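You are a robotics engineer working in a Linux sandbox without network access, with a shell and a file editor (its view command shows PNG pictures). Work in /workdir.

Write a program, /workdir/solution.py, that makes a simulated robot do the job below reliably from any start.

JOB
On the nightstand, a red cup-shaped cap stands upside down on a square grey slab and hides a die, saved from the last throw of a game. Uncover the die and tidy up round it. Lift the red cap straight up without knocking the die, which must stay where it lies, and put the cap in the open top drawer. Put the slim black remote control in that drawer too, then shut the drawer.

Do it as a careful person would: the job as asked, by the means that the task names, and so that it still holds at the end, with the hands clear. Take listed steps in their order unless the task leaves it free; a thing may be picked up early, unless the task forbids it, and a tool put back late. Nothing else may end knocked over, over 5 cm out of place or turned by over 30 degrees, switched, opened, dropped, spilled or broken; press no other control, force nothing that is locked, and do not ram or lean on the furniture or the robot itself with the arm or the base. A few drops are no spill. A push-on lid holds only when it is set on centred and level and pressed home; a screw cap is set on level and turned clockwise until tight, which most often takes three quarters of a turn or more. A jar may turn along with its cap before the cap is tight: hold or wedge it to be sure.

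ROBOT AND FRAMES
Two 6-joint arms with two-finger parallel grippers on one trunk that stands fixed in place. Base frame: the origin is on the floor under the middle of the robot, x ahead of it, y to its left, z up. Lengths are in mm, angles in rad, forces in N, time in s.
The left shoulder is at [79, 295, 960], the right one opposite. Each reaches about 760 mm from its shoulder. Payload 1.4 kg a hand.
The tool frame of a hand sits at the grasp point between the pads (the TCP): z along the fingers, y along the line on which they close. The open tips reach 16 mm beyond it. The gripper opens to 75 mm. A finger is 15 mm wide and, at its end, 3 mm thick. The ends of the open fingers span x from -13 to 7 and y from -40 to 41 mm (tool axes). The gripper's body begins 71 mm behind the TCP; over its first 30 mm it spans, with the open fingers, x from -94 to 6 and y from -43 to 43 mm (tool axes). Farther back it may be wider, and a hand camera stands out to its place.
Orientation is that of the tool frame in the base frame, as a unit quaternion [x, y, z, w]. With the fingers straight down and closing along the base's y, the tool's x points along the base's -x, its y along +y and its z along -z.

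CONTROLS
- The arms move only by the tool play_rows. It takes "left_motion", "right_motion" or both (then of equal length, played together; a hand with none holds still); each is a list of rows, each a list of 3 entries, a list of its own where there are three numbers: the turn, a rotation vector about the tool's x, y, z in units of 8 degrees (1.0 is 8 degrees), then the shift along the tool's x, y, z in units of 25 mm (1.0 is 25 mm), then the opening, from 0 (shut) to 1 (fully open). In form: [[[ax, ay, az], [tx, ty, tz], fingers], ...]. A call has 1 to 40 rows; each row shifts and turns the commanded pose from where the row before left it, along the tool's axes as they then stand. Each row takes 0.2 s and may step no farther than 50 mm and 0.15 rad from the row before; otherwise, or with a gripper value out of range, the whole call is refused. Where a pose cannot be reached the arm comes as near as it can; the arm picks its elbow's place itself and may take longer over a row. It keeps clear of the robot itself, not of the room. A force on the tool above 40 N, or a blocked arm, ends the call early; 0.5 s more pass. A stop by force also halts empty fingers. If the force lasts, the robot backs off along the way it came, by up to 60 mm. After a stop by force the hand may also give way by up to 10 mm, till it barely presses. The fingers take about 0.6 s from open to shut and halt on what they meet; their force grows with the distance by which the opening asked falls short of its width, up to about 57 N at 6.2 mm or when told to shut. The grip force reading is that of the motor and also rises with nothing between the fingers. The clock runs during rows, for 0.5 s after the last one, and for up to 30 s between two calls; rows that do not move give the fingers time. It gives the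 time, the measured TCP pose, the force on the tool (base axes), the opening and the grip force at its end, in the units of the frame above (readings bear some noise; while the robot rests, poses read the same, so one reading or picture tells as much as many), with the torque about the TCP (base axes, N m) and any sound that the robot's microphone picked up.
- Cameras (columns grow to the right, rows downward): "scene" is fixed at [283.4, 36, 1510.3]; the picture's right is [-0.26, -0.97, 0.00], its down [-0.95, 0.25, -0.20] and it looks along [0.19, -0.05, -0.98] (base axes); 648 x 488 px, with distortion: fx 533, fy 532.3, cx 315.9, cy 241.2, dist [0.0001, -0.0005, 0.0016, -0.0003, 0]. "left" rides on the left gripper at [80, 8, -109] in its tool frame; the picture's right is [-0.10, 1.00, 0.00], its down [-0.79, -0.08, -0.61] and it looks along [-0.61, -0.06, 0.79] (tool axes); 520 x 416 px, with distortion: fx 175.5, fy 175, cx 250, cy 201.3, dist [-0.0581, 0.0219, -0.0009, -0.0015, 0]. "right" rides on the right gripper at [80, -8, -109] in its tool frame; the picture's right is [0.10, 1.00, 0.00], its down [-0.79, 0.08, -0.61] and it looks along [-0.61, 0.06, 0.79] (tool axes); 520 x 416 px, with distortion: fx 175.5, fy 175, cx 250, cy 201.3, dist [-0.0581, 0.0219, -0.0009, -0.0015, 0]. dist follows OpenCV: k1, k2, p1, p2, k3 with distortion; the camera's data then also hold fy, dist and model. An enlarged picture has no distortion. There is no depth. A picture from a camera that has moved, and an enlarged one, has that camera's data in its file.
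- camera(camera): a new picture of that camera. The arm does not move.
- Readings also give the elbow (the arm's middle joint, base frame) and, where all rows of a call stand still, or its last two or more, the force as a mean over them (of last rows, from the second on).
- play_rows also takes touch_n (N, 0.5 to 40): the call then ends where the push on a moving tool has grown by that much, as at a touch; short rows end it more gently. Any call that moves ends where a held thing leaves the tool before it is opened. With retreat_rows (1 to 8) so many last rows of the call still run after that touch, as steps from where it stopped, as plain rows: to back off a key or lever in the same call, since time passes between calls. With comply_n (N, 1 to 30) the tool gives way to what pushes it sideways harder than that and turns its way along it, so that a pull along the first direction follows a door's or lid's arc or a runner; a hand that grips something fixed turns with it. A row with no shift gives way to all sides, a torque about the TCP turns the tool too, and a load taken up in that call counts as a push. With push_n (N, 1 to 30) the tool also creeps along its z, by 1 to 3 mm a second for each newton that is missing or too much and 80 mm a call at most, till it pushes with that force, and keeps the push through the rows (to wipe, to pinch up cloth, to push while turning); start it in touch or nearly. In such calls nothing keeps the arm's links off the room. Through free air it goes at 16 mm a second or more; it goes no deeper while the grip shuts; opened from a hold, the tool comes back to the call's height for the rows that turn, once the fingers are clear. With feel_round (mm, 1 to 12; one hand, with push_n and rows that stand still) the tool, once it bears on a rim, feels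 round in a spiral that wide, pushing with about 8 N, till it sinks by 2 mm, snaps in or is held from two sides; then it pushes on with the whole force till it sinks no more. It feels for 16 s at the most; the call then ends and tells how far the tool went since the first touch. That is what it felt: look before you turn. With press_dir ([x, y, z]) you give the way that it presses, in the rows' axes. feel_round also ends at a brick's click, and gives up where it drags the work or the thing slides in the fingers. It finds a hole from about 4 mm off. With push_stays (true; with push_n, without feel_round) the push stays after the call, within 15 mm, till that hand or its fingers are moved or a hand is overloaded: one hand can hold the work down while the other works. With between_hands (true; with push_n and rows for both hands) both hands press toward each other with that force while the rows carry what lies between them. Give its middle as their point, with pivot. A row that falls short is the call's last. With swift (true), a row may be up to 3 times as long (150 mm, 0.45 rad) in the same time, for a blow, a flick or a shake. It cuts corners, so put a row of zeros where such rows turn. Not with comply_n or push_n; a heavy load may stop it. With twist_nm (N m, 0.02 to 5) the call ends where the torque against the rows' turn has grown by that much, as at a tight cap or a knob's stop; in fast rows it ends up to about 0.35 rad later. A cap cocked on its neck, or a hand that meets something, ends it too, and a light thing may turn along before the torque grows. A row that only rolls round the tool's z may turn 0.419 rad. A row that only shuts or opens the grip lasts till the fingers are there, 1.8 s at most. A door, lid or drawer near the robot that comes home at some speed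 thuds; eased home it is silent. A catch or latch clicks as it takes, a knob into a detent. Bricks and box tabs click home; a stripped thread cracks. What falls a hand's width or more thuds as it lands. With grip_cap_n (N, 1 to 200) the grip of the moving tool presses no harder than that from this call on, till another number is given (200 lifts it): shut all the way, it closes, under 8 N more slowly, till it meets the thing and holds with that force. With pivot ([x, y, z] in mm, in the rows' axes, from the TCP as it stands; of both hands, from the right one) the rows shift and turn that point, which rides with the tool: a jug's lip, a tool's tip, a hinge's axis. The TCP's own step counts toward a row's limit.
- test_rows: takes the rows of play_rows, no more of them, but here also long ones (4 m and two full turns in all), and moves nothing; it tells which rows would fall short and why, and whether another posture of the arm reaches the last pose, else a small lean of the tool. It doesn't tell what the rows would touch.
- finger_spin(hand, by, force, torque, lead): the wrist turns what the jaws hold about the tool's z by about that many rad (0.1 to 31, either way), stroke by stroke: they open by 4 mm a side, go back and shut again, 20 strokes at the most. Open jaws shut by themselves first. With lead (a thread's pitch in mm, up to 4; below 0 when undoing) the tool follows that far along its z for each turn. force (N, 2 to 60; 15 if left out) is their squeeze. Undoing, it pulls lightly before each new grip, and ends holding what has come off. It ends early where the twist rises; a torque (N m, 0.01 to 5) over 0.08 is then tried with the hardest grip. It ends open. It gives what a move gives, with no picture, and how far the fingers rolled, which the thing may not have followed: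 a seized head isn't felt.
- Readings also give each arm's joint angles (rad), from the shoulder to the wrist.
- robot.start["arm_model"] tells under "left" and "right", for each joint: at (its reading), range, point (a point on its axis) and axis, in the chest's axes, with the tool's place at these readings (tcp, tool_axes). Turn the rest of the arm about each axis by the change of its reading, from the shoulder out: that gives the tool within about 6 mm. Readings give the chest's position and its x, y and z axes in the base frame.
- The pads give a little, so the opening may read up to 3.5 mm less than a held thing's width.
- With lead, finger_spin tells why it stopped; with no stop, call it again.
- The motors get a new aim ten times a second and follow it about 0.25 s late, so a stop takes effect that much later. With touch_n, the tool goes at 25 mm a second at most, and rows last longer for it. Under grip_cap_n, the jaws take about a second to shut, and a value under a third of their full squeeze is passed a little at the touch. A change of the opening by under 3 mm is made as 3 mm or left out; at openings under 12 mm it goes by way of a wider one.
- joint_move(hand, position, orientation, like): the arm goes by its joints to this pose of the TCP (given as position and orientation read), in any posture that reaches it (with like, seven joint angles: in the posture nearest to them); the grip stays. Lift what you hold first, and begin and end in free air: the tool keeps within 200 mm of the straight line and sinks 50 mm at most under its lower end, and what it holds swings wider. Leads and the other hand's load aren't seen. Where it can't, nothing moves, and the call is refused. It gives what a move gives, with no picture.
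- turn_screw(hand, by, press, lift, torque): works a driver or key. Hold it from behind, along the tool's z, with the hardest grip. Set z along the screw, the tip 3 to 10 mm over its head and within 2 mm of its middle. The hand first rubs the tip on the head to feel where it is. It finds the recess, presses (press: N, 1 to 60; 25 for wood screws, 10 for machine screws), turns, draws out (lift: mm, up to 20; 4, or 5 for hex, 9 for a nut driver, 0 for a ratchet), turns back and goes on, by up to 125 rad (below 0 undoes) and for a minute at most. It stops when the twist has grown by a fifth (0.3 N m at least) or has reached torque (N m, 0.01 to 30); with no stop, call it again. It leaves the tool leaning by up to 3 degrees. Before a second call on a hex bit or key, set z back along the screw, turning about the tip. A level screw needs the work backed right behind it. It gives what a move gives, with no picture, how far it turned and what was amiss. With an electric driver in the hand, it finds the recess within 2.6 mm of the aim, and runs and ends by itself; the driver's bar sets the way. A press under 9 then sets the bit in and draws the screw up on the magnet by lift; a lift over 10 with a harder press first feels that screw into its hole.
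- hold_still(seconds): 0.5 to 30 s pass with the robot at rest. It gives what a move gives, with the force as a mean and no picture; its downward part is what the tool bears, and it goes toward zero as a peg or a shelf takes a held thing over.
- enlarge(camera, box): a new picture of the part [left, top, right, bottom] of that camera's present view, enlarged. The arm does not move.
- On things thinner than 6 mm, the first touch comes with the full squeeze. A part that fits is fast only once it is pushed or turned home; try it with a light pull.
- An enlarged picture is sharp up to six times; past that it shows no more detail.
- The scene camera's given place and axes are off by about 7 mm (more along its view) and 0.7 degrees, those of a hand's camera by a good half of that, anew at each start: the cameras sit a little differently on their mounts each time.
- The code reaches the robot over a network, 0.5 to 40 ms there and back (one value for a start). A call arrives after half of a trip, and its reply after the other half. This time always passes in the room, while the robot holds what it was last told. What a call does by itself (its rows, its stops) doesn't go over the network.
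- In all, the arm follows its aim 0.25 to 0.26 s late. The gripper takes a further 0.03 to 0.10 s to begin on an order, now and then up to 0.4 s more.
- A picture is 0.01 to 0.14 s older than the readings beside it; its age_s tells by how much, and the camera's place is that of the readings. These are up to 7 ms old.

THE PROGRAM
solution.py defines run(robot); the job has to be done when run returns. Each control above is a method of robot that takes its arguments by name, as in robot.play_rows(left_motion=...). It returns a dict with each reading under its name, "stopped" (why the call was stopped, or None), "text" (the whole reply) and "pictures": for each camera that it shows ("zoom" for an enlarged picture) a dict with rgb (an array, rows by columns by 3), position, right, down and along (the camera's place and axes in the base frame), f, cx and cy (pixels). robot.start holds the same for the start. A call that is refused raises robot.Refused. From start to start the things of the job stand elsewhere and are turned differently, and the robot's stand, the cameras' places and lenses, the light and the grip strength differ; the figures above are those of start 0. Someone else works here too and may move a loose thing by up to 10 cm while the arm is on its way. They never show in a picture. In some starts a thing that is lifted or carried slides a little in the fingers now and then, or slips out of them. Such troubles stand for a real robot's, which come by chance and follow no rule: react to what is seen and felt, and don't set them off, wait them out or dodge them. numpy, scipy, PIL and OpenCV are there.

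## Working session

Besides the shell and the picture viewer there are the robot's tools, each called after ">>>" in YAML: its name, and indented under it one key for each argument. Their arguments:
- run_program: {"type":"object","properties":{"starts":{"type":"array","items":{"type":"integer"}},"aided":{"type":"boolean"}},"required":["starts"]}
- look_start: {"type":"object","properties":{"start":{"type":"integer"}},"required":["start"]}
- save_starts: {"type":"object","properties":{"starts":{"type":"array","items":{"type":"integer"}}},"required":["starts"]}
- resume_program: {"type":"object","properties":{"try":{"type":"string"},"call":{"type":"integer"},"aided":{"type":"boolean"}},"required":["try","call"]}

Start 0 reads:
t: 0.0
left_position: [370.8, 200.9, 814.5]
left_orientation: [0.001, 1.0, 0.003, 0.003]
left_wrist_force: [0.0, -0.4, -0.1]
left_wrist_torque: [0.04, 0.0, 0.01]
left_grip_width: 75.1
left_grip_force: 0.0
left_joint angles: [0.274, 0.527, 0.0, 1.838, 0.771, 1.578, 0.274]
left_elbow: [207.0, 258.0, 1188.0]
right_position: [348.2, -180.7, 882.0]
right_orientation: [0.0, 1.0, 0.003, -0.005]
right_wrist_force: [0.4, -0.3, 0.1]
right_wrist_torque: [0.04, -0.03, -0.04]
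right_grip_width: 75.1
right_grip_force: 0.1
right_joint angles: [0.34, 0.377, 0.0, 1.773, 1.0, 1.562, 0.34]
right_elbow: [170.0, -260.9, 1205.9]
chest position: [0.1, 0.1, 960.0]
chest axes: [[1.0, 0.0, 0.0], [0.0, 1.0, 0.0], [0.0, 0.0, 1.0]]
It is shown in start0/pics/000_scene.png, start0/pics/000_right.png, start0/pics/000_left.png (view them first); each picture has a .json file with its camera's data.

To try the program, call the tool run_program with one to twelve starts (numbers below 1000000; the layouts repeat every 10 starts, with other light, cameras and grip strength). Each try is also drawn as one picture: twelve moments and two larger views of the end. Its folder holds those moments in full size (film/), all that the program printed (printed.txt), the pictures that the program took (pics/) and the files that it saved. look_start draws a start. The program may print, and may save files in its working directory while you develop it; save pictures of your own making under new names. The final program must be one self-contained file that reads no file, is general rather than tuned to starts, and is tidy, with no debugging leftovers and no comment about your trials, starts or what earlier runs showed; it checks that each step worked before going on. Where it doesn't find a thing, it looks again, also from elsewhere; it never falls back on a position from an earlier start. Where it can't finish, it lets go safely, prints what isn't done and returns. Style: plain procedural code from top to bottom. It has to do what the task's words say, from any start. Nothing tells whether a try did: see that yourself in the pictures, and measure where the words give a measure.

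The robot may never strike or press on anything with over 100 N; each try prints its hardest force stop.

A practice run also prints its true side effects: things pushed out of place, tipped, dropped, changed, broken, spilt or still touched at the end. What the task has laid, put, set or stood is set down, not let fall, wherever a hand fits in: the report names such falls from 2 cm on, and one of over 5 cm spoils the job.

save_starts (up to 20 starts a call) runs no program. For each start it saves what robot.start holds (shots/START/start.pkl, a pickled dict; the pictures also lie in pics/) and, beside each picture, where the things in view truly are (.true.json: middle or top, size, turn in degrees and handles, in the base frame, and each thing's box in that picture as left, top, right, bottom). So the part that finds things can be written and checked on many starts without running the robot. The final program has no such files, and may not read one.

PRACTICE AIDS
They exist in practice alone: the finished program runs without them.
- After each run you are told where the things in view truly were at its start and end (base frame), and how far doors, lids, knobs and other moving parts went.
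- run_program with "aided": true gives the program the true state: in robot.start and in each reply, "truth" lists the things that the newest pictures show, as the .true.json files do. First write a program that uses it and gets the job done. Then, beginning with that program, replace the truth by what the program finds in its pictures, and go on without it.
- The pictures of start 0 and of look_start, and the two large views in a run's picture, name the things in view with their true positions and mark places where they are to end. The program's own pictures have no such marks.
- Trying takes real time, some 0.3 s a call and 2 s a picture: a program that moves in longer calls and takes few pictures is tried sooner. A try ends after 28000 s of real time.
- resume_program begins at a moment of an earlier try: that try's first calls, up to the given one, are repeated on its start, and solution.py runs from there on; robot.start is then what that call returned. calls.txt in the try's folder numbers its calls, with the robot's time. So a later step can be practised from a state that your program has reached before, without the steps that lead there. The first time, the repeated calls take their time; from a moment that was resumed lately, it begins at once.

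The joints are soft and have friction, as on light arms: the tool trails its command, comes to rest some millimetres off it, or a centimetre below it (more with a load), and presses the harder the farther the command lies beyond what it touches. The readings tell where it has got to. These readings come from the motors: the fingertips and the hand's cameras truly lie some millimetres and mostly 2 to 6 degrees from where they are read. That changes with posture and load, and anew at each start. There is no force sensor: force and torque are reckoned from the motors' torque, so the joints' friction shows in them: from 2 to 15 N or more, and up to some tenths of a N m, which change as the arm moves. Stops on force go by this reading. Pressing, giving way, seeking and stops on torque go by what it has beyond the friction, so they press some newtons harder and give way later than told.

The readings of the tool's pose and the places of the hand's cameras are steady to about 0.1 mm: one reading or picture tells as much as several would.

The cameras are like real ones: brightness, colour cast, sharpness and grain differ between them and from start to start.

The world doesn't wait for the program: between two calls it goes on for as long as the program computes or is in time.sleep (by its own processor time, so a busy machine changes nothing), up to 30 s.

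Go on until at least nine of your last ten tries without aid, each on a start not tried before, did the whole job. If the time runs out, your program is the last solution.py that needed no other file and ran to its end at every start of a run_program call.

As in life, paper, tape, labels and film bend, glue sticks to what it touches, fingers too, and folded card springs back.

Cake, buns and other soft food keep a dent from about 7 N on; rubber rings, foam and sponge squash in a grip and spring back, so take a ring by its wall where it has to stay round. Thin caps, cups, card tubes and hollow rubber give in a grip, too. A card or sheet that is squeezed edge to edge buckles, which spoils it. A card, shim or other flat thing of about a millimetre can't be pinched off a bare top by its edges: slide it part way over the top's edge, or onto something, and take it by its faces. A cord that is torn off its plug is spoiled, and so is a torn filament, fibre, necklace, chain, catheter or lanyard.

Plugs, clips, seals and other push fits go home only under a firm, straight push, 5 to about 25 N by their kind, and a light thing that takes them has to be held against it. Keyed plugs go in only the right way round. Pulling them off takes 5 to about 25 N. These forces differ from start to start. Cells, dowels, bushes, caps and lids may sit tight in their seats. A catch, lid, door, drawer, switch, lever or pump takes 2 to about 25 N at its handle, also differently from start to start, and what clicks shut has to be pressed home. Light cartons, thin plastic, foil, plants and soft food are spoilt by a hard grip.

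```bash
cd /workdir; ls -laR . | head -50; cat start0/pics/*.json; nproc; free -g; python3 -c "import sys, cv2, scipy, numpy; print(sys.version, cv2.__version__, scipy.__version__, numpy.__version__)"
```

```text
.:
total 16
drwxr-xr-x  4 agent agent 4096 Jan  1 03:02 .
drwxr-xr-x 22 root  root  4096 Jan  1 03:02 ..
drwxr-xr-x  2 agent agent 4096 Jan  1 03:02 pics
drwxr-xr-x  3 agent agent 4096 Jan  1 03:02 start0

./pics:
total 8
drwxr-xr-x 2 agent agent 4096 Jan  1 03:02 .
drwxr-xr-x 4 agent agent 4096 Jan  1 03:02 ..

./start0:
total 12
drwxr-xr-x 3 agent agent 4096 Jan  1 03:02 .
drwxr-xr-x 4 agent agent 4096 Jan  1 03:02 ..
drwxr-xr-x 2 agent agent 4096 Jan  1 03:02 pics

./start0/pics:
total 1120
drwxr-xr-x 2 agent agent   4096 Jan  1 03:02 .
drwxr-xr-x 3 agent agent   4096 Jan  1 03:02 ..
-rw-r--r-- 1 agent agent    276 Jan  1  1970 000_left.json
-rw-r--r-- 1 agent agent 346704 Jan  1  1970 000_left.png
-rw-r--r-- 1 agent agent    276 Jan  1  1970 000_right.json
-rw-r--r-- 1 agent agent 300461 Jan  1  1970 000_right.png
-rw-r--r-- 1 agent agent    275 Jan  1  1970 000_scene.json
-rw-r--r-- 1 agent agent 471822 Jan  1  1970 000_scene.png
{"position": [289.5, 207.6, 924.2], "right": [0.0979, 0.9951, 0.0063], "down": [0.7819, -0.0809, 0.6181], "along": [0.6156, -0.0555, -0.7861], "f": 175.5, "cx": 250.0, "cy": 201.3, "fy": 175.0, "dist": [-0.0581, 0.0219, -0.0009, -0.0015, 0], "model": "radial", "age_s": 0.026}{"position": [270.6, -188.3, 992.6], "right": [-0.0983, 0.9952, 0.0066], "down": [0.7921, 0.0741, 0.6058], "along": [0.6024, 0.0647, -0.7956], "f": 175.5, "cx": 250.0, "cy": 201.3, "fy": 175.0, "dist": [-0.0581, 0.0219, -0.0009, -0.0015, 0], "model": "radial", "age_s": 0.024}{"position": [283.4, 36.0, 1510.3], "right": [-0.2561, -0.9666, 0.0], "down": [-0.9476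, 0.2511, -0.1977], "along": [0.1911, -0.0506, -0.9803], "f": 533.0, "cx": 315.9, "cy": 241.2, "fy": 532.3, "dist": [0.0001, -0.0005, 0.0016, -0.0003, 0], "model": "radial", "age_s": 0.054}2
               total        used        free      shared  buff/cache   available
Mem:               3           0           3           0           0           3
Swap:              0           0           0
3.13.15 (main, Aug  5 2026, 12:25:43) [GCC 15.3.0] 4.12.0 1.16.1 2.3.5
```

View /workdir/start0/pics/000_scene.png

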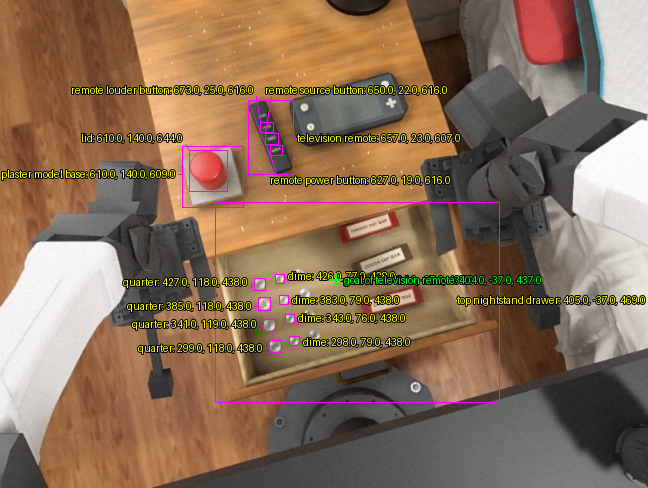

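View /workdir/start0/pics/000_right.png

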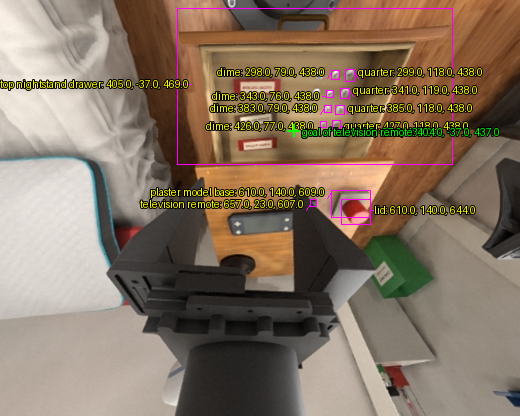

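View /workdir/start0/pics/000_left.png

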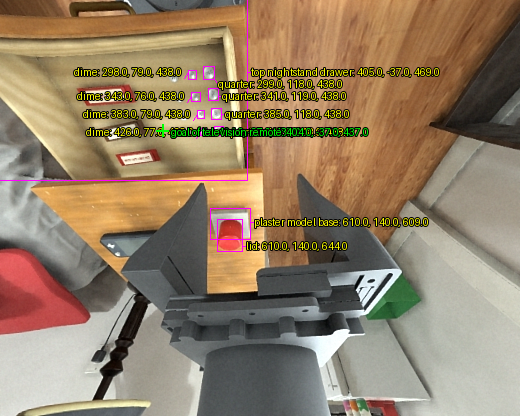

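>>> save_starts:
  starts: [0,1,2,3,4,5,6,7,8,9,10,11,12,13,14,15,16,17,18,19]

```text
shots/0: start.pkl, pics/000_scene.true.json, pics/000_right.true.json, pics/000_left.true.json
shots/1: start.pkl, pics/000_scene.true.json, pics/000_right.true.json, pics/000_left.true.json
shots/2: start.pkl, pics/000_scene.true.json, pics/000_right.true.json, pics/000_left.true.json
shots/3: start.pkl, pics/000_scene.true.json, pics/000_right.true.json, pics/000_left.true.json
shots/4: start.pkl, pics/000_scene.true.json, pics/000_right.true.json, pics/000_left.true.json
shots/5: start.pkl, pics/000_scene.true.json, pics/000_right.true.json, pics/000_left.true.json
shots/6: start.pkl, pics/000_scene.true.json, pics/000_right.true.json, pics/000_left.true.json
shots/7: start.pkl, pics/000_scene.true.json, pics/000_right.true.json, pics/000_left.true.json
shots/8: start.pkl, pics/000_scene.true.json, pics/000_right.true.json, pics/000_left.true.json
shots/9: start.pkl, pics/000_scene.true.json, pics/000_right.true.json, pics/000_left.true.json
shots/10: start.pkl, pics/000_scene.true.json, pics/000_right.true.json, pics/000_left.true.json
shots/11: start.pkl, pics/000_scene.true.json, pics/000_right.true.json, pics/000_left.true.json
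shots/12: start.pkl, pics/000_scene.true.json, pics/000_right.true.json, pics/000_left.true.json
shots/13: start.pkl, pics/000_scene.true.json, pics/000_right.true.json, pics/000_left.true.json
shots/14: start.pkl, pics/000_scene.true.json, pics/000_right.true.json, pics/000_left.true.json
shots/15: start.pkl, pics/000_scene.true.json, pics/000_right.true.json, pics/000_left.true.json
shots/16: start.pkl, pics/000_scene.true.json, pics/000_right.true.json, pics/000_left.true.json
shots/17: start.pkl, pics/000_scene.true.json, pics/000_right.true.json, pics/000_left.true.json
shots/18: start.pkl, pics/000_scene.true.json, pics/000_right.true.json, pics/000_left.true.json
shots/19: start.pkl, pics/000_scene.true.json, pics/000_right.true.json, pics/000_left.true.json
```

```bash
cd /workdir; ls shots/0 shots/0/pics; cat shots/0/pics/000_scene.true.json; echo; python3 -c "
import pickle
s=pickle.load(open('shots/0/start.pkl','rb'))
for k,v in s.items():
    if k=='pictures':
        for c,p in v.items(): print(c,{a:(b if a!='rgb' else b.shape) for a,b in p.items()})
    else: print(k,repr(v))
"
```

```text
shots/0:
pics
start.pkl

shots/0/pics:
000_left.json
000_left.png
000_left.true.json
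000_right.json
000_right.png
000_right.true.json
000_scene.json
000_scene.png
000_scene.true.json
{"time_s": 0.0, "things": [{"name": "lid", "centre": [610.0, 140.0, 644.0], "size": [57.0, 57.0, 52.0], "yaw": 90.0, "tilt": 0, "foot_top_z": [618.0, 670.0], "box": [189, 150, 227, 191]}, {"name": "top nightstand drawer compartment", "top": [404.0, -37.0, 437.0], "size": [380.0, 280.0], "yaw": -90.0}, {"name": "television remote", "centre": [657.0, 23.0, 607.0], "size": [34.0, 140.0, 14.0], "yaw": 97.0, "tilt": 0, "foot_top_z": [600.0, 614.0], "box": [248, 100, 293, 174]}, {"name": "top nightstand drawer", "centre": [405.0, -37.0, 469.0], "handles": [[198.0, -37.0, 485.0]], "moves": "slides", "axis": [-1.0, 0.0, 0.0], "now": 270.0, "shut_open": [0.0, 330.0], "box": [215, 202, 499, 402]}, {"name": "plaster model base", "centre": [610.0, 140.0, 609.0], "size": [90.0, 90.0, 18.0], "yaw": 90.0, "tilt": 0, "foot_top_z": [600.0, 618.0], "box": [182, 146, 243, 207]}, {"name": "remote power button", "centre": [627.0, 19.0, 616.0], "handles": [[627.0, 19.0, 617.0]], "moves": "slides", "axis": [0.0, 0.0, -1.0], "now": -0.0, "shut_open": [0.0, 2.0], "box": [270, 145, 282, 155]}, {"name": "quarter", "centre": [385.0, 118.0, 438.0], "size": [24.0, 24.0, 2.0], "yaw": -154.0, "tilt": 0, "foot_top_z": [437.0, 439.0], "box": [258, 297, 270, 310]}, {"name": "remote source button", "centre": [650.0, 22.0, 616.0], "handles": [[650.0, 22.0, 617.0]], "moves": "slides", "axis": [0.0, 0.0, -1.0], "now": -0.0, "shut_open": [0.0, 2.0], "box": [265, 133, 278, 144]}, {"name": "quarter", "centre": [341.0, 119.0, 438.0], "size": [24.0, 24.0, 2.0], "yaw": -15.0, "tilt": 0, "foot_top_z": [437.0, 439.0], "box": [263, 319, 275, 331]}, {"name": "quarter", "centre": [427.0, 118.0, 438.0], "size": [24.0, 24.0,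 2.0], "yaw": -65.0, "tilt": 0, "foot_top_z": [437.0, 439.0], "box": [254, 278, 265, 290]}, {"name": "quarter", "centre": [299.0, 118.0, 438.0], "size": [24.0, 24.0, 2.0], "yaw": -73.0, "tilt": 0, "foot_top_z": [437.0, 439.0], "box": [269, 340, 281, 352]}, {"name": "dime", "centre": [383.0, 79.0, 438.0], "size": [18.0, 18.0, 1.0], "yaw": -155.0, "tilt": 0, "foot_top_z": [437.0, 438.0], "box": [279, 295, 288, 304]}, {"name": "dime", "centre": [343.0, 76.0, 438.0], "size": [18.0, 18.0, 1.0], "yaw": -54.0, "tilt": 0, "foot_top_z": [437.0, 438.0], "box": [285, 314, 294, 323]}, {"name": "dime", "centre": [426.0, 77.0, 438.0], "size": [18.0, 18.0, 1.0], "yaw": -159.0, "tilt": 0, "foot_top_z": [437.0, 438.0], "box": [275, 274, 284, 283]}, {"name": "remote louder button", "centre": [673.0, 25.0, 616.0], "handles": [[673.0, 25.0, 617.0]], "moves": "slides", "axis": [0.0, 0.0, -1.0], "now": -0.0, "shut_open": [0.0, 2.0], "box": [260, 122, 273, 132]}, {"name": "dime", "centre": [298.0, 79.0, 438.0], "size": [18.0, 18.0, 1.0], "yaw": -42.0, "tilt": 0, "foot_top_z": [437.0, 438.0], "box": [289, 336, 299, 345]}]}
stopped None
text 't: 0.0\nleft_position: [370.8, 200.9, 814.5]\nleft_orientation: [0.001, 1.0, 0.003, 0.003]\nleft_wrist_force: [0.0, -0.4, -0.1]\nleft_wrist_torque: [0.04, 0.0, 0.01]\nleft_grip_width: 75.1\nleft_grip_force: 0.0\nleft_joint angles: [0.274, 0.527, 0.0, 1.838, 0.771, 1.578, 0.274]\nleft_elbow: [207.0, 258.0, 1188.0]\nright_position: [348.2, -180.7, 882.0]\nright_orientation: [0.0, 1.0, 0.003, -0.005]\nright_wrist_force: [0.4, -0.3, 0.1]\nright_wrist_torque: [0.04, -0.03, -0.04]\nright_grip_width: 75.1\nright_grip_force: 0.1\nright_joint angles: [0.34, 0.377, 0.0, 1.773, 1.0, 1.562, 0.34]\nright_elbow: [170.0, -260.9, 1205.9]\nchest position: [0.1, 0.1, 960.0]\nchest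 axes: [[1.0, 0.0, 0.0], [0.0, 1.0, 0.0], [0.0, 0.0, 1.0]]'
t 0.0
left_position [370.8, 200.9, 814.5]
left_orientation [0.001, 1.0, 0.003, 0.003]
left_wrist_force [0.0, -0.4, -0.1]
left_wrist_torque [0.04, 0.0, 0.01]
left_grip_width 75.1
left_grip_force 0.0
left_joint angles [0.274, 0.527, 0.0, 1.838, 0.771, 1.578, 0.274]
left_elbow [207.0, 258.0, 1188.0]
right_position [348.2, -180.7, 882.0]
right_orientation [0.0, 1.0, 0.003, -0.005]
right_wrist_force [0.4, -0.3, 0.1]
right_wrist_torque [0.04, -0.03, -0.04]
right_grip_width 75.1
right_grip_force 0.1
right_joint angles [0.34, 0.377, 0.0, 1.773, 1.0, 1.562, 0.34]
right_elbow [170.0, -260.9, 1205.9]
chest position [0.1, 0.1, 960.0]
chest axes [[1.0, 0.0, 0.0], [0.0, 1.0, 0.0], [0.0, 0.0, 1.0]]
scene {'position': array([ 283.4,   36. , 1510.3]), 'right': array([-0.2561, -0.9666,  0.    ]), 'down': array([-0.9476,  0.2511, -0.1977]), 'along': array([ 0.1911, -0.0506, -0.9803]), 'f': 533.0, 'cx': 315.9, 'cy': 241.2, 'fy': 532.3, 'dist': array([ 0.0001, -0.0005,  0.0016, -0.0003,  0.    ]), 'model': 'radial', 'age_s': 0.054, 'rgb': (488, 648, 3)}
right {'position': array([ 270.6, -188.3,  992.6]), 'right': array([-0.0983,  0.9952,  0.0066]), 'down': array([0.7921, 0.0741, 0.6058]), 'along': array([ 0.6024,  0.0647, -0.7956]), 'f': 175.5, 'cx': 250.0, 'cy': 201.3, 'fy': 175.0, 'dist': array([-0.0581,  0.0219, -0.0009, -0.0015,  0.    ]), 'model': 'radial', 'age_s': 0.024, 'rgb': (416, 520, 3)}
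left {'position': array([289.5, 207.6, 924.2]), 'right': array([0.0979, 0.9951, 0.0063]), 'down': array([ 0.7819, -0.0809,  0.6181]), 'along': array([ 0.6156, -0.0555, -0.7861]), 'f': 175.5, 'cx': 250.0, 'cy': 201.3, 'fy': 175.0, 'dist': array([-0.0581,  0.0219, -0.0009, -0.0015,  0.    ]), 'model': 'radial', 'age_s': 0.026, 'rgb': (416, 520, 3)}
arm_model {'left': {'at': [0.27489, 0.52796, 0.0, 1.83783, 0.77109, 1.57743, 0.27402], 'range': [[-2.58309, 3.01942], [-1.53589, 2.05949], [0.0, 0.0], [0.03491, 3.05433], [-1.53589, 1.53589], [0.03491, 3.10669], [-2.05949, 2.05949]], 'point': [[60.0, 300.0, -40.9], [79.2, 294.5, 0.0], [79.2, 294.5, 0.0], [207.2, 258.5, 228.1], [413.6, 200.3, 95.2], [452.0, 189.5, 21.4], [414.2, 200.4, -14.1]], 'axis': [[0.0, 0.0, -1.0], [0.2714, 0.9625, 0.0], [0.0, 0.0, 0.0], [0.2714, 0.9625, 0.0], [0.2714, 0.9625, 0.0], [0.9625, -0.2714, 0.0047], [-0.0063, -0.005, 1.0]], 'slides': [False, False, False, False, False, False, False], 'tcp': [371.0, 201.1, -145.4], 'tool_axes': [[-1.0, 0.0009, -0.0063], [0.0009, 1.0, 0.0051], [0.0063, 0.005, -1.0]]}, 'right': {'at': [0.34104, 0.37629, 0.0, 1.77343, 0.9999, 1.56259, 0.34069], 'range': [[-2.58309, 3.01942], [-1.53589, 2.05949], [0.0, 0.0], [0.03491, 3.05433], [-1.53589, 1.53589], [0.03491, 3.10669], [-2.05949, 2.05949]], 'point': [[60.0, -300.0, -40.9], [78.8, -293.3, 0.0], [78.8, -293.3, 0.0], [170.3, -260.8, 245.5], [394.5, -181.3, 161.7], [431.2, -168.3, 87.4], [393.6, -181.3, 52.4]], 'axis': [[0.0, 0.0, 1.0], [-0.3344, 0.9424, 0.0], [0.0, 0.0, 0.0], [-0.3344, 0.9424, 0.0], [-0.3344, 0.9424, 0.0], [-0.9424, -0.3344, 0.008], [-0.0103, 0.0051, -0.9999]], 'slides': [False, False, False, False, False, False, False], 'tcp': [348.2, -180.7, -78.1], 'tool_axes': [[-0.9999, -0.0003, 0.0103], [-0.0003, 1.0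, 0.0051], [-0.0103, 0.0051, -0.9999]]}}
```

```bash
cd /workdir; mkdir -p dev; cat > dev/show.py <<'E'
import pickle, json, numpy as np, cv2, sys
for s in range(20):
    st=pickle.load(open(f'shots/{s}/start.pkl','rb'))
    T={}
    for c in ['scene','left','right']:
        for t in json.load(open(f'shots/{s}/pics/000_{c}.true.json'))['things']:
            T.setdefault(t['name'],t)
    print('---',s, st['left_position'], st['right_position'], st['chest position'], st['pictures']['scene']['position'], st['pictures']['scene']['along'],st['pictures']['scene']['f'])
    for n,t in T.items():
        if n in('dime','quarter') or 'button' in n: continue
        print('   ',n,{k:v for k,v in t.items() if k not in('name','box','moves','tilt')})
ims=[pickle.load(open(f'shots/{s}/start.pkl','rb'))['pictures']['scene']['rgb'] for s in range(20)]
print([i.shape for i in ims])
for k in range(0,20,4):
    g=np.vstack([np.hstack(ims[k:k+2]),np.hstack(ims[k+2:k+4])])
    cv2.imwrite(f'dev/g{k}.png',g[:,:,::-1])
E
python3 dev/show.py
```

```text
--- 0 [370.8, 200.9, 814.5] [348.2, -180.7, 882.0] [0.1, 0.1, 960.0] [ 283.4   36.  1510.3] [ 0.1911 -0.0506 -0.9803] 533.0
    lid {'centre': [610.0, 140.0, 644.0], 'size': [57.0, 57.0, 52.0], 'yaw': 90.0, 'foot_top_z': [618.0, 670.0]}
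    top nightstand drawer compartment {'top': [404.0, -37.0, 437.0], 'size': [380.0, 280.0], 'yaw': -90.0}
    television remote {'centre': [657.0, 23.0, 607.0], 'size': [34.0, 140.0, 14.0], 'yaw': 97.0, 'foot_top_z': [600.0, 614.0]}
    top nightstand drawer {'centre': [405.0, -37.0, 469.0], 'handles': [[198.0, -37.0, 485.0]], 'axis': [-1.0, 0.0, 0.0], 'now': 270.0, 'shut_open': [0.0, 330.0]}
    plaster model base {'centre': [610.0, 140.0, 609.0], 'size': [90.0, 90.0, 18.0], 'yaw': 90.0, 'foot_top_z': [600.0, 618.0]}
--- 1 [410.1, 216.6, 891.4] [371.8, -132.2, 823.5] [-0.0, 0.0, 959.8] [ 435.2 -223.7 1510. ] [ 0.0443  0.3018 -0.9523] 551.5
    lid {'centre': [544.0, 177.0, 644.0], 'size': [57.0, 57.0, 52.0], 'yaw': 135.0, 'foot_top_z': [618.0, 670.0]}
    top nightstand drawer compartment {'top': [524.0, -94.0, 437.0], 'size': [380.0, 280.0], 'yaw': -45.0}
    television remote {'centre': [677.0, 203.0, 607.0], 'size': [34.0, 140.0, 14.0], 'yaw': -154.0, 'foot_top_z': [600.0, 614.0]}
    top nightstand drawer {'centre': [524.0, -93.0, 469.0], 'handles': [[378.0, -239.0, 485.0]], 'axis': [-0.71, -0.71, 0.0], 'now': 270.0, 'shut_open': [0.0, 330.0]}
    plaster model base {'centre': [544.0, 177.0, 609.0], 'size': [90.0, 90.0, 18.0], 'yaw': 135.0, 'foot_top_z': [600.0, 618.0]}
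    nickel {'centre': [398.0, -116.0, 438.0], 'size': [21.0, 21.0, 2.0], 'yaw': 35.0, 'foot_top_z': [437.0, 439.0]}
--- 2 [321.1, 534.6, 788.8] [379.4, -104.6, 831.0] [0.0, -0.1, 960.0] [ 522.9  106.2 1597. ] [-0.0281  0.0517 -0.9983] 389.4
    lid {'centre': [660.0, 140.0, 644.0], 'size': [57.0, 57.0, 52.0], 'yaw': 90.0, 'foot_top_z': [618.0, 670.0]}
    top nightstand drawer compartment {'top': [454.0, -37.0, 437.0], 'size': [380.0, 280.0], 'yaw': -90.0}
    television remote {'centre': [697.0, 57.0, 607.0], 'size': [34.0, 140.0, 14.0], 'yaw': -85.0, 'foot_top_z': [600.0, 614.0]}
    top nightstand drawer {'centre': [455.0, -37.0, 469.0], 'handles': [[248.0, -37.0, 485.0]], 'axis': [-1.0, 0.0, 0.0], 'now': 270.0, 'shut_open': [0.0, 330.0]}
    oat bar {'centre': [374.0, -130.0, 445.0], 'size': [100.0, 34.0, 16.0], 'yaw': -91.0, 'foot_top_z': [437.0, 453.0]}
    handheld console {'centre': [721.0, -126.0, 611.0], 'size': [211.0, 94.0, 21.0], 'yaw': 92.0, 'foot_top_z': [600.0, 621.0]}
    nickel {'centre': [391.0, 37.0, 438.0], 'size': [21.0, 21.0, 2.0], 'yaw': -147.0, 'foot_top_z': [437.0, 439.0]}
    handheld console right thumb stick {'centre': [739.0, -50.0, 623.0], 'axis': [-1.0, -0.03, 0.0], 'pivot': [739.0, -50.0, 613.0], 'now': -0.0, 'shut_open': [0.0, 20.0]}
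--- 3 [321.6, 533.8, 868.0] [377.2, -111.2, 845.3] [-0.1, -0.0, 960.0] [ 336.3   48.  1597.2] [ 0.1095  0.1015 -0.9888] 447.2
    lid {'centre': [610.0, 140.0, 644.0], 'size': [57.0, 57.0, 52.0], 'yaw': 90.0, 'foot_top_z': [618.0, 670.0]}
    top nightstand drawer compartment {'top': [404.0, -37.0, 437.0], 'size': [380.0, 280.0], 'yaw': -90.0}
    television remote {'centre': [682.0, 37.0, 607.0], 'size': [34.0, 140.0, 14.0], 'yaw': 93.0, 'foot_top_z': [600.0, 614.0]}
    top nightstand drawer {'centre': [405.0, -37.0, 469.0], 'handles': [[198.0, -37.0, 485.0]], 'axis': [-1.0, 0.0, 0.0], 'now': 270.0, 'shut_open': [0.0, 330.0]}
    handheld console {'centre': [671.0, -126.0, 611.0], 'size': [211.0, 94.0, 21.0], 'yaw': 92.0, 'foot_top_z': [600.0, 621.0]}
    handheld console right thumb stick {'centre': [689.0, -50.0, 623.0], 'axis': [-1.0, -0.03, 0.0], 'pivot': [689.0, -50.0, 613.0], 'now': -0.0, 'shut_open': [0.0, 20.0]}
    handheld console left thumb stick {'centre': [694.0, -202.0, 623.0], 'axis': [-1.0, -0.03, 0.0], 'pivot': [694.0, -202.0, 613.0], 'now': -0.0, 'shut_open': [0.0, 20.0]}
    oat bar {'centre': [406.0, -134.0, 445.0], 'size': [100.0, 34.0, 16.0], 'yaw': -84.0, 'foot_top_z': [437.0, 453.0]}
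    plaster model base {'centre': [610.0, 140.0, 609.0], 'size': [90.0, 90.0, 18.0], 'yaw': 90.0, 'foot_top_z': [600.0, 618.0]}
    nickel {'centre': [383.0, 34.0, 438.0], 'size': [21.0, 21.0, 2.0], 'yaw': -56.0, 'foot_top_z': [437.0, 439.0]}
--- 4 [353.7, 177.3, 874.0] [352.2, -180.0, 818.6] [-0.2, -0.1, 960.0] [  21.7  -80.8 1451.6] [ 0.5004  0.1222 -0.8571] 594.8
    lid {'centre': [610.0, 140.0, 644.0], 'size': [57.0, 57.0, 52.0], 'yaw': 90.0, 'foot_top_z': [618.0, 670.0]}
    top nightstand drawer compartment {'top': [404.0, -37.0, 437.0], 'size': [380.0, 280.0], 'yaw': -90.0}
    television remote {'centre': [638.0, 38.0, 607.0], 'size': [34.0, 140.0, 14.0], 'yaw': -70.0, 'foot_top_z': [600.0, 614.0]}
    top nightstand drawer {'centre': [405.0, -37.0, 469.0], 'handles': [[198.0, -37.0, 485.0]], 'axis': [-1.0, 0.0, 0.0], 'now': 270.0, 'shut_open': [0.0, 330.0]}
    plaster model base {'centre': [610.0, 140.0, 609.0], 'size': [90.0, 90.0, 18.0], 'yaw': 90.0, 'foot_top_z': [600.0, 618.0]}
    oat bar {'centre': [324.0, -130.0, 445.0], 'size': [100.0, 34.0, 16.0], 'yaw': -91.0, 'foot_top_z': [437.0, 453.0]}
    handheld console {'centre': [671.0, -126.0, 611.0], 'size': [211.0, 94.0, 21.0], 'yaw': 92.0, 'foot_top_z': [600.0, 621.0]}
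    handheld console right thumb stick {'centre': [689.0, -50.0, 623.0], 'axis': [-1.0, -0.03, 0.0], 'pivot': [689.0, -50.0, 613.0], 'now': -0.0, 'shut_open': [0.0, 20.0]}
    nickel {'centre': [383.0, 34.0, 438.0], 'size': [21.0, 21.0, 2.0], 'yaw': -56.0, 'foot_top_z': [437.0, 439.0]}
--- 5 [394.3, 199.6, 866.0] [369.4, -135.7, 894.0] [-0.1, -0.1, 959.9] [ 624.2  -63.6 1475.6] [-0.3452  0.0943 -0.9338] 545.4
    lid {'centre': [360.0, 110.0, 644.0], 'size': [57.0, 57.0, 52.0], 'yaw': 180.0, 'foot_top_z': [618.0, 670.0]}
    top nightstand drawer compartment {'top': [537.0, -96.0, 437.0], 'size': [380.0, 280.0], 'yaw': 0.0}
    television remote {'centre': [452.0, 269.0, 607.0], 'size': [34.0, 140.0, 14.0], 'yaw': 17.0, 'foot_top_z': [600.0, 614.0]}
    top nightstand drawer {'centre': [537.0, -96.0, 469.0], 'handles': [[537.0, -302.0, 485.0]], 'axis': [0.0, -1.0, 0.0], 'now': 270.0, 'shut_open': [0.0, 330.0]}
    plaster model base {'centre': [360.0, 110.0, 609.0], 'size': [90.0, 90.0, 18.0], 'yaw': 180.0, 'foot_top_z': [600.0, 618.0]}
    handheld console right thumb stick {'centre': [550.0, 189.0, 623.0], 'axis': [0.03, -1.0, 0.0], 'pivot': [550.0, 189.0, 613.0], 'now': -0.0, 'shut_open': [0.0, 20.0]}
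    handheld console {'centre': [626.0, 171.0, 611.0], 'size': [211.0, 94.0, 21.0], 'yaw': -178.0, 'foot_top_z': [600.0, 621.0]}
    handheld console left thumb stick {'centre': [702.0, 194.0, 623.0], 'axis': [0.03, -1.0, 0.0], 'pivot': [702.0, 194.0, 613.0], 'now': -0.0, 'shut_open': [0.0, 20.0]}
    bedside lamp {'centre': [718.0, 425.0, 846.0], 'size': [244.0, 244.0, 492.0], 'yaw': 180.0, 'foot_top_z': [600.0, 1092.0]}
--- 6 [367.5, 137.1, 875.3] [354.8, -175.3, 842.1] [0.1, 0.1, 960.0] [ 397.7  143.  2266. ] [ 0.0076 -0.0758 -0.9971] 664.6
    lid {'centre': [474.0, 177.0, 644.0], 'size': [57.0, 57.0, 52.0], 'yaw': 135.0, 'foot_top_z': [618.0, 670.0]}
    top nightstand drawer compartment {'top': [453.0, -94.0, 437.0], 'size': [380.0, 280.0], 'yaw': -45.0}
    television remote {'centre': [575.0, 213.0, 607.0], 'size': [34.0, 140.0, 14.0], 'yaw': -145.0, 'foot_top_z': [600.0, 614.0]}
    top nightstand drawer {'centre': [453.0, -93.0, 469.0], 'handles': [[308.0, -239.0, 485.0]], 'axis': [-0.71, -0.71, 0.0], 'now': 270.0, 'shut_open': [0.0, 330.0]}
    plaster model base {'centre': [474.0, 177.0, 609.0], 'size': [90.0, 90.0, 18.0], 'yaw': 135.0, 'foot_top_z': [600.0, 618.0]}
    handheld console right thumb stick {'centre': [664.0, 99.0, 623.0], 'axis': [-0.68, -0.73, 0.0], 'pivot': [664.0, 99.0, 613.0], 'now': -0.0, 'shut_open': [0.0, 20.0]}
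    nickel {'centre': [328.0, -116.0, 438.0], 'size': [21.0, 21.0, 2.0], 'yaw': 35.0, 'foot_top_z': [437.0, 439.0]}
    oat bar {'centre': [462.0, -217.0, 445.0], 'size': [100.0, 34.0, 16.0], 'yaw': -46.0, 'foot_top_z': [437.0, 453.0]}
--- 7 [392.7, 218.0, 848.4] [432.2, -178.6, 821.8] [0.1, -0.1, 960.0] [ 306.2   76.1 1504.8] [ 0.1673 -0.0728 -0.9832] 591.9
    lid {'centre': [610.0, 140.0, 644.0], 'size': [57.0, 57.0, 52.0], 'yaw': 90.0, 'foot_top_z': [618.0, 670.0]}
    top nightstand drawer compartment {'top': [404.0, -37.0, 437.0], 'size': [380.0, 280.0], 'yaw': -90.0}
    television remote {'centre': [633.0, 5.0, 607.0], 'size': [34.0, 140.0, 14.0], 'yaw': 132.0, 'foot_top_z': [600.0, 614.0]}
    top nightstand drawer {'centre': [405.0, -37.0, 469.0], 'handles': [[198.0, -37.0, 485.0]], 'axis': [-1.0, 0.0, 0.0], 'now': 270.0, 'shut_open': [0.0, 330.0]}
    handheld console {'centre': [671.0, -126.0, 611.0], 'size': [211.0, 94.0, 21.0], 'yaw': 92.0, 'foot_top_z': [600.0, 621.0]}
    handheld console left thumb stick {'centre': [694.0, -202.0, 623.0], 'axis': [-1.0, -0.03, 0.0], 'pivot': [694.0, -202.0, 613.0], 'now': -0.0, 'shut_open': [0.0, 20.0]}
    plaster model base {'centre': [610.0, 140.0, 609.0], 'size': [90.0, 90.0, 18.0], 'yaw': 90.0, 'foot_top_z': [600.0, 618.0]}
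    handheld console right thumb stick {'centre': [689.0, -50.0, 623.0], 'axis': [-1.0, -0.03, 0.0], 'pivot': [689.0, -50.0, 613.0], 'now': -0.0, 'shut_open': [0.0, 20.0]}
    oat bar {'centre': [406.0, -134.0, 445.0], 'size': [100.0, 34.0, 16.0], 'yaw': -84.0, 'foot_top_z': [437.0, 453.0]}
--- 8 [363.3, 164.3, 798.7] [357.6, -168.2, 808.9] [0.0, 0.0, 960.0] [ 449.3  -94.5 1501.8] [-0.1584  0.068  -0.985 ] 487.8
    lid {'centre': [360.0, 110.0, 644.0], 'size': [57.0, 57.0, 52.0], 'yaw': 180.0, 'foot_top_z': [618.0, 670.0]}
    top nightstand drawer compartment {'top': [537.0, -96.0, 437.0], 'size': [380.0, 280.0], 'yaw': 0.0}
    television remote {'centre': [473.0, 229.0, 607.0], 'size': [34.0, 140.0, 14.0], 'yaw': 5.0, 'foot_top_z': [600.0, 614.0]}
    top nightstand drawer {'centre': [537.0, -96.0, 469.0], 'handles': [[537.0, -302.0, 485.0]], 'axis': [0.0, -1.0, 0.0], 'now': 270.0, 'shut_open': [0.0, 330.0]}
    plaster model base {'centre': [360.0, 110.0, 609.0], 'size': [90.0, 90.0, 18.0], 'yaw': 180.0, 'foot_top_z': [600.0, 618.0]}
    handheld console right thumb stick {'centre': [550.0, 189.0, 623.0], 'axis': [0.03, -1.0, 0.0], 'pivot': [550.0, 189.0, 613.0], 'now': -0.0, 'shut_open': [0.0, 20.0]}
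    handheld console {'centre': [626.0, 171.0, 611.0], 'size': [211.0, 94.0, 21.0], 'yaw': -178.0, 'foot_top_z': [600.0, 621.0]}
--- 9 [325.3, 77.1, 884.5] [399.6, -272.9, 851.8] [-0.2, -0.1, 960.1] [ 524.2 -151.2 1504.6] [-0.1598  0.1    -0.9821] 471.1
    lid {'centre': [410.0, 60.0, 644.0], 'size': [57.0, 57.0, 52.0], 'yaw': 180.0, 'foot_top_z': [618.0, 670.0]}
    top nightstand drawer compartment {'top': [587.0, -146.0, 437.0], 'size': [380.0, 280.0], 'yaw': 0.0}
    television remote {'centre': [507.0, 223.0, 607.0], 'size': [34.0, 140.0, 14.0], 'yaw': -73.0, 'foot_top_z': [600.0, 614.0]}
    top nightstand drawer {'centre': [587.0, -146.0, 469.0], 'handles': [[587.0, -352.0, 485.0]], 'axis': [0.0, -1.0, 0.0], 'now': 270.0, 'shut_open': [0.0, 330.0]}
    plaster model base {'centre': [410.0, 60.0, 609.0], 'size': [90.0, 90.0, 18.0], 'yaw': 180.0, 'foot_top_z': [600.0, 618.0]}
    handheld console right thumb stick {'centre': [600.0, 139.0, 623.0], 'axis': [0.03, -1.0, 0.0], 'pivot': [600.0, 139.0, 613.0], 'now': -0.0, 'shut_open': [0.0, 20.0]}
--- 10 [411.6, 183.9, 807.0] [371.3, -124.6, 795.9] [0.1, 0.1, 960.0] [ 100.7 -136.2 1471.8] [ 0.3938  0.2117 -0.8945] 573.6
    lid {'centre': [610.0, 140.0, 644.0], 'size': [57.0, 57.0, 52.0], 'yaw': 90.0, 'foot_top_z': [618.0, 670.0]}
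    top nightstand drawer compartment {'top': [404.0, -37.0, 437.0], 'size': [380.0, 280.0], 'yaw': -90.0}
    television remote {'centre': [657.0, 23.0, 607.0], 'size': [34.0, 140.0, 14.0], 'yaw': 97.0, 'foot_top_z': [600.0, 614.0]}
    top nightstand drawer {'centre': [405.0, -37.0, 469.0], 'handles': [[198.0, -37.0, 485.0]], 'axis': [-1.0, 0.0, 0.0], 'now': 270.0, 'shut_open': [0.0, 330.0]}
    plaster model base {'centre': [610.0, 140.0, 609.0], 'size': [90.0, 90.0, 18.0], 'yaw': 90.0, 'foot_top_z': [600.0, 618.0]}
    oat bar {'centre': [406.0, -134.0, 445.0], 'size': [100.0, 34.0, 16.0], 'yaw': -84.0, 'foot_top_z': [437.0, 453.0]}
    handheld console {'centre': [671.0, -126.0, 611.0], 'size': [211.0, 94.0, 21.0], 'yaw': 92.0, 'foot_top_z': [600.0, 621.0]}
--- 11 [328.2, 527.2, 828.2] [371.7, -132.9, 819.2] [-0.0, 0.1, 960.1] [  93.    69.2 1586.7] [ 0.4175  0.1158 -0.9013] 590.1
    lid {'centre': [544.0, 177.0, 644.0], 'size': [57.0, 57.0, 52.0], 'yaw': 135.0, 'foot_top_z': [618.0, 670.0]}
    top nightstand drawer compartment {'top': [524.0, -94.0, 437.0], 'size': [380.0, 280.0], 'yaw': -45.0}
    television remote {'centre': [677.0, 203.0, 607.0], 'size': [34.0, 140.0, 14.0], 'yaw': -154.0, 'foot_top_z': [600.0, 614.0]}
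    top nightstand drawer {'centre': [524.0, -93.0, 469.0], 'handles': [[378.0, -239.0, 485.0]], 'axis': [-0.71, -0.71, 0.0], 'now': 270.0, 'shut_open': [0.0, 330.0]}
    nickel {'centre': [398.0, -116.0, 438.0], 'size': [21.0, 21.0, 2.0], 'yaw': 35.0, 'foot_top_z': [437.0, 439.0]}
    plaster model base {'centre': [544.0, 177.0, 609.0], 'size': [90.0, 90.0, 18.0], 'yaw': 135.0, 'foot_top_z': [600.0, 618.0]}
--- 12 [379.8, 183.7, 870.4] [361.9, -157.5, 899.9] [-0.1, 0.0, 960.0] [ 149.4  -50.1 1481.7] [ 0.4039  0.1004 -0.9093] 545.9
    lid {'centre': [660.0, 140.0, 644.0], 'size': [57.0, 57.0, 52.0], 'yaw': 90.0, 'foot_top_z': [618.0, 670.0]}
    top nightstand drawer compartment {'top': [454.0, -37.0, 437.0], 'size': [380.0, 280.0], 'yaw': -90.0}
    television remote {'centre': [697.0, 57.0, 607.0], 'size': [34.0, 140.0, 14.0], 'yaw': -84.0, 'foot_top_z': [600.0, 614.0]}
    top nightstand drawer {'centre': [455.0, -37.0, 469.0], 'handles': [[248.0, -37.0, 485.0]], 'axis': [-1.0, 0.0, 0.0], 'now': 270.0, 'shut_open': [0.0, 330.0]}
    plaster model base {'centre': [660.0, 140.0, 609.0], 'size': [90.0, 90.0, 18.0], 'yaw': 90.0, 'foot_top_z': [600.0, 618.0]}
--- 13 [322.6, 534.5, 841.6] [369.0, -137.3, 876.9] [0.0, -0.1, 960.1] [ 341.8  222.4 1600.9] [ 0.0862 -0.2257 -0.9704] 664.6
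    lid {'centre': [610.0, 140.0, 644.0], 'size': [57.0, 57.0, 52.0], 'yaw': 90.0, 'foot_top_z': [618.0, 670.0]}
    top nightstand drawer compartment {'top': [404.0, -37.0, 437.0], 'size': [380.0, 280.0], 'yaw': -90.0}
    television remote {'centre': [682.0, 37.0, 607.0], 'size': [34.0, 140.0, 14.0], 'yaw': 93.0, 'foot_top_z': [600.0, 614.0]}
    top nightstand drawer {'centre': [405.0, -37.0, 469.0], 'handles': [[198.0, -37.0, 485.0]], 'axis': [-1.0, 0.0, 0.0], 'now': 270.0, 'shut_open': [0.0, 330.0]}
    handheld console {'centre': [671.0, -126.0, 611.0], 'size': [211.0, 94.0, 21.0], 'yaw': 92.0, 'foot_top_z': [600.0, 621.0]}
    handheld console left thumb stick {'centre': [694.0, -202.0, 623.0], 'axis': [-1.0, -0.03, 0.0], 'pivot': [694.0, -202.0, 613.0], 'now': -0.0, 'shut_open': [0.0, 20.0]}
    handheld console right thumb stick {'centre': [689.0, -50.0, 623.0], 'axis': [-1.0, -0.03, 0.0], 'pivot': [689.0, -50.0, 613.0], 'now': -0.0, 'shut_open': [0.0, 20.0]}
    oat bar {'centre': [406.0, -134.0, 445.0], 'size': [100.0, 34.0, 16.0], 'yaw': -84.0, 'foot_top_z': [437.0, 453.0]}
--- 14 [364.5, 154.3, 810.2] [375.8, -118.3, 795.3] [0.1, 0.1, 960.0] [ 220.8  -47.9 1858.7] [ 0.1648  0.0724 -0.9837] 664.6
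    lid {'centre': [610.0, 140.0, 644.0], 'size': [57.0, 57.0, 52.0], 'yaw': 90.0, 'foot_top_z': [618.0, 670.0]}
    top nightstand drawer compartment {'top': [404.0, -37.0, 437.0], 'size': [380.0, 280.0], 'yaw': -90.0}
    television remote {'centre': [638.0, 38.0, 607.0], 'size': [34.0, 140.0, 14.0], 'yaw': -70.0, 'foot_top_z': [600.0, 614.0]}
    top nightstand drawer {'centre': [405.0, -37.0, 469.0], 'handles': [[198.0, -37.0, 485.0]], 'axis': [-1.0, 0.0, 0.0], 'now': 270.0, 'shut_open': [0.0, 330.0]}
    plaster model base {'centre': [610.0, 140.0, 609.0], 'size': [90.0, 90.0, 18.0], 'yaw': 90.0, 'foot_top_z': [600.0, 618.0]}
    handheld console {'centre': [671.0, -126.0, 611.0], 'size': [211.0, 94.0, 21.0], 'yaw': 92.0, 'foot_top_z': [600.0, 621.0]}
    oat bar {'centre': [406.0, -134.0, 445.0], 'size': [100.0, 34.0, 16.0], 'yaw': -84.0, 'foot_top_z': [437.0, 453.0]}
    handheld console right thumb stick {'centre': [689.0, -50.0, 623.0], 'axis': [-1.0, -0.03, 0.0], 'pivot': [689.0, -50.0, 613.0], 'now': -0.0, 'shut_open': [0.0, 20.0]}
    handheld console left thumb stick {'centre': [694.0, -202.0, 623.0], 'axis': [-1.0, -0.03, 0.0], 'pivot': [694.0, -202.0, 613.0], 'now': -0.0, 'shut_open': [0.0, 20.0]}
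--- 15 [361.3, 160.3, 843.6] [366.0, -145.5, 889.5] [0.0, 0.1, 959.9] [ 701.   -79.6 1450.2] [-0.4153  0.1242 -0.9012] 534.2
    lid {'centre': [360.0, 110.0, 644.0], 'size': [57.0, 57.0, 52.0], 'yaw': 180.0, 'foot_top_z': [618.0, 670.0]}
    top nightstand drawer compartment {'top': [537.0, -96.0, 437.0], 'size': [380.0, 280.0], 'yaw': 0.0}
    television remote {'centre': [452.0, 269.0, 607.0], 'size': [34.0, 140.0, 14.0], 'yaw': 17.0, 'foot_top_z': [600.0, 614.0]}
    top nightstand drawer {'centre': [537.0, -96.0, 469.0], 'handles': [[537.0, -302.0, 485.0]], 'axis': [0.0, -1.0, 0.0], 'now': 270.0, 'shut_open': [0.0, 330.0]}
    plaster model base {'centre': [360.0, 110.0, 609.0], 'size': [90.0, 90.0, 18.0], 'yaw': 180.0, 'foot_top_z': [600.0, 618.0]}
    handheld console right thumb stick {'centre': [550.0, 189.0, 623.0], 'axis': [0.03, -1.0, 0.0], 'pivot': [550.0, 189.0, 613.0], 'now': -0.0, 'shut_open': [0.0, 20.0]}
    handheld console {'centre': [626.0, 171.0, 611.0], 'size': [211.0, 94.0, 21.0], 'yaw': -178.0, 'foot_top_z': [600.0, 621.0]}
    handheld console left thumb stick {'centre': [702.0, 194.0, 623.0], 'axis': [0.03, -1.0, 0.0], 'pivot': [702.0, 194.0, 613.0], 'now': -0.0, 'shut_open': [0.0, 20.0]}
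    bedside lamp {'centre': [718.0, 425.0, 846.0], 'size': [244.0, 244.0, 492.0], 'yaw': 180.0, 'foot_top_z': [600.0, 1092.0]}
--- 16 [328.4, 527.0, 872.2] [366.9, -150.3, 793.5] [-0.1, 0.1, 960.0] [1.7900e+02 5.0000e-01 1.6643e+03] [ 0.1689  0.1567 -0.9731] 617.4
    lid {'centre': [474.0, 177.0, 644.0], 'size': [57.0, 57.0, 52.0], 'yaw': 135.0, 'foot_top_z': [618.0, 670.0]}
    top nightstand drawer compartment {'top': [453.0, -94.0, 437.0], 'size': [380.0, 280.0], 'yaw': -45.0}
    television remote {'centre': [575.0, 213.0, 607.0], 'size': [34.0, 140.0, 14.0], 'yaw': -145.0, 'foot_top_z': [600.0, 614.0]}
    top nightstand drawer {'centre': [453.0, -93.0, 469.0], 'handles': [[308.0, -239.0, 485.0]], 'axis': [-0.71, -0.71, 0.0], 'now': 270.0, 'shut_open': [0.0, 330.0]}
    nickel {'centre': [328.0, -116.0, 438.0], 'size': [21.0, 21.0, 2.0], 'yaw': 35.0, 'foot_top_z': [437.0, 439.0]}
    oat bar {'centre': [462.0, -217.0, 445.0], 'size': [100.0, 34.0, 16.0], 'yaw': -46.0, 'foot_top_z': [437.0, 453.0]}
--- 17 [378.7, 206.2, 862.1] [364.3, -150.0, 895.6] [-0.1, 0.2, 960.0] [ 109.3 -104.8 1478. ] [ 0.3835  0.1752 -0.9068] 567.2
    lid {'centre': [610.0, 140.0, 644.0], 'size': [57.0, 57.0, 52.0], 'yaw': 90.0, 'foot_top_z': [618.0, 670.0]}
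    top nightstand drawer compartment {'top': [404.0, -37.0, 437.0], 'size': [380.0, 280.0], 'yaw': -90.0}
    television remote {'centre': [633.0, 5.0, 607.0], 'size': [34.0, 140.0, 14.0], 'yaw': 132.0, 'foot_top_z': [600.0, 614.0]}
    top nightstand drawer {'centre': [405.0, -37.0, 469.0], 'handles': [[198.0, -37.0, 485.0]], 'axis': [-1.0, 0.0, 0.0], 'now': 270.0, 'shut_open': [0.0, 330.0]}
    plaster model base {'centre': [610.0, 140.0, 609.0], 'size': [90.0, 90.0, 18.0], 'yaw': 90.0, 'foot_top_z': [600.0, 618.0]}
    handheld console {'centre': [671.0, -126.0, 611.0], 'size': [211.0, 94.0, 21.0], 'yaw': 92.0, 'foot_top_z': [600.0, 621.0]}
    handheld console right thumb stick {'centre': [689.0, -50.0, 623.0], 'axis': [-1.0, -0.03, 0.0], 'pivot': [689.0, -50.0, 613.0], 'now': -0.0, 'shut_open': [0.0, 20.0]}
--- 18 [379.8, 121.0, 805.1] [365.2, -150.6, 875.4] [0.1, 0.1, 959.9] [ 578.9 -230.3 1459.9] [-0.2402  0.2629 -0.9345] 465.5
    lid {'centre': [360.0, 110.0, 644.0], 'size': [57.0, 57.0, 52.0], 'yaw': 180.0, 'foot_top_z': [618.0, 670.0]}
    top nightstand drawer compartment {'top': [537.0, -96.0, 437.0], 'size': [380.0, 280.0], 'yaw': 0.0}
    television remote {'centre': [473.0, 229.0, 607.0], 'size': [34.0, 140.0, 14.0], 'yaw': 5.0, 'foot_top_z': [600.0, 614.0]}
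    top nightstand drawer {'centre': [537.0, -96.0, 469.0], 'handles': [[537.0, -302.0, 485.0]], 'axis': [0.0, -1.0, 0.0], 'now': 270.0, 'shut_open': [0.0, 330.0]}
    plaster model base {'centre': [360.0, 110.0, 609.0], 'size': [90.0, 90.0, 18.0], 'yaw': 180.0, 'foot_top_z': [600.0, 618.0]}
    handheld console right thumb stick {'centre': [550.0, 189.0, 623.0], 'axis': [0.03, -1.0, 0.0], 'pivot': [550.0, 189.0, 613.0], 'now': -0.0, 'shut_open': [0.0, 20.0]}
    handheld console {'centre': [626.0, 171.0, 611.0], 'size': [211.0, 94.0, 21.0], 'yaw': -178.0, 'foot_top_z': [600.0, 621.0]}
    handheld console left thumb stick {'centre': [702.0, 194.0, 623.0], 'axis': [0.03, -1.0, 0.0], 'pivot': [702.0, 194.0, 613.0], 'now': -0.0, 'shut_open': [0.0, 20.0]}
    nickel {'centre': [464.0, -76.0, 438.0], 'size': [21.0, 21.0, 2.0], 'yaw': 73.0, 'foot_top_z': [437.0, 439.0]}
--- 19 [373.0, 130.9, 808.8] [357.7, -167.4, 897.4] [-0.2, 0.0, 959.9] [ 629.  -105.2 1495.5] [-0.2656  0.1148 -0.9572] 503.5
    lid {'centre': [410.0, 60.0, 644.0], 'size': [57.0, 57.0, 52.0], 'yaw': 180.0, 'foot_top_z': [618.0, 670.0]}
    top nightstand drawer compartment {'top': [587.0, -146.0, 437.0], 'size': [380.0, 280.0], 'yaw': 0.0}
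    television remote {'centre': [507.0, 223.0, 607.0], 'size': [34.0, 140.0, 14.0], 'yaw': -73.0, 'foot_top_z': [600.0, 614.0]}
    top nightstand drawer {'centre': [587.0, -146.0, 469.0], 'handles': [[587.0, -352.0, 485.0]], 'axis': [0.0, -1.0, 0.0], 'now': 270.0, 'shut_open': [0.0, 330.0]}
    plaster model base {'centre': [410.0, 60.0, 609.0], 'size': [90.0, 90.0, 18.0], 'yaw': 180.0, 'foot_top_z': [600.0, 618.0]}
    handheld console right thumb stick {'centre': [600.0, 139.0, 623.0], 'axis': [0.03, -1.0, 0.0], 'pivot': [600.0, 139.0, 613.0], 'now': -0.0, 'shut_open': [0.0, 20.0]}
    handheld console {'centre': [676.0, 121.0, 611.0], 'size': [211.0, 94.0, 21.0], 'yaw': -178.0, 'foot_top_z': [600.0, 621.0]}
    handheld console left thumb stick {'centre': [752.0, 144.0, 623.0], 'axis': [0.03, -1.0, 0.0], 'pivot': [752.0, 144.0, 613.0], 'now': -0.0, 'shut_open': [0.0, 20.0]}
[(488, 648, 3), (488, 648, 3), (488, 648, 3), (488, 648, 3), (488, 648, 3), (488, 648, 3), (488, 648, 3), (488, 648, 3), (488, 648, 3), (488, 648, 3), (488, 648, 3), (488, 648, 3), (488, 648, 3), (488, 648, 3), (488, 648, 3), (488, 648, 3), (488, 648, 3), (488, 648, 3), (488, 648, 3), (488, 648, 3)]
```

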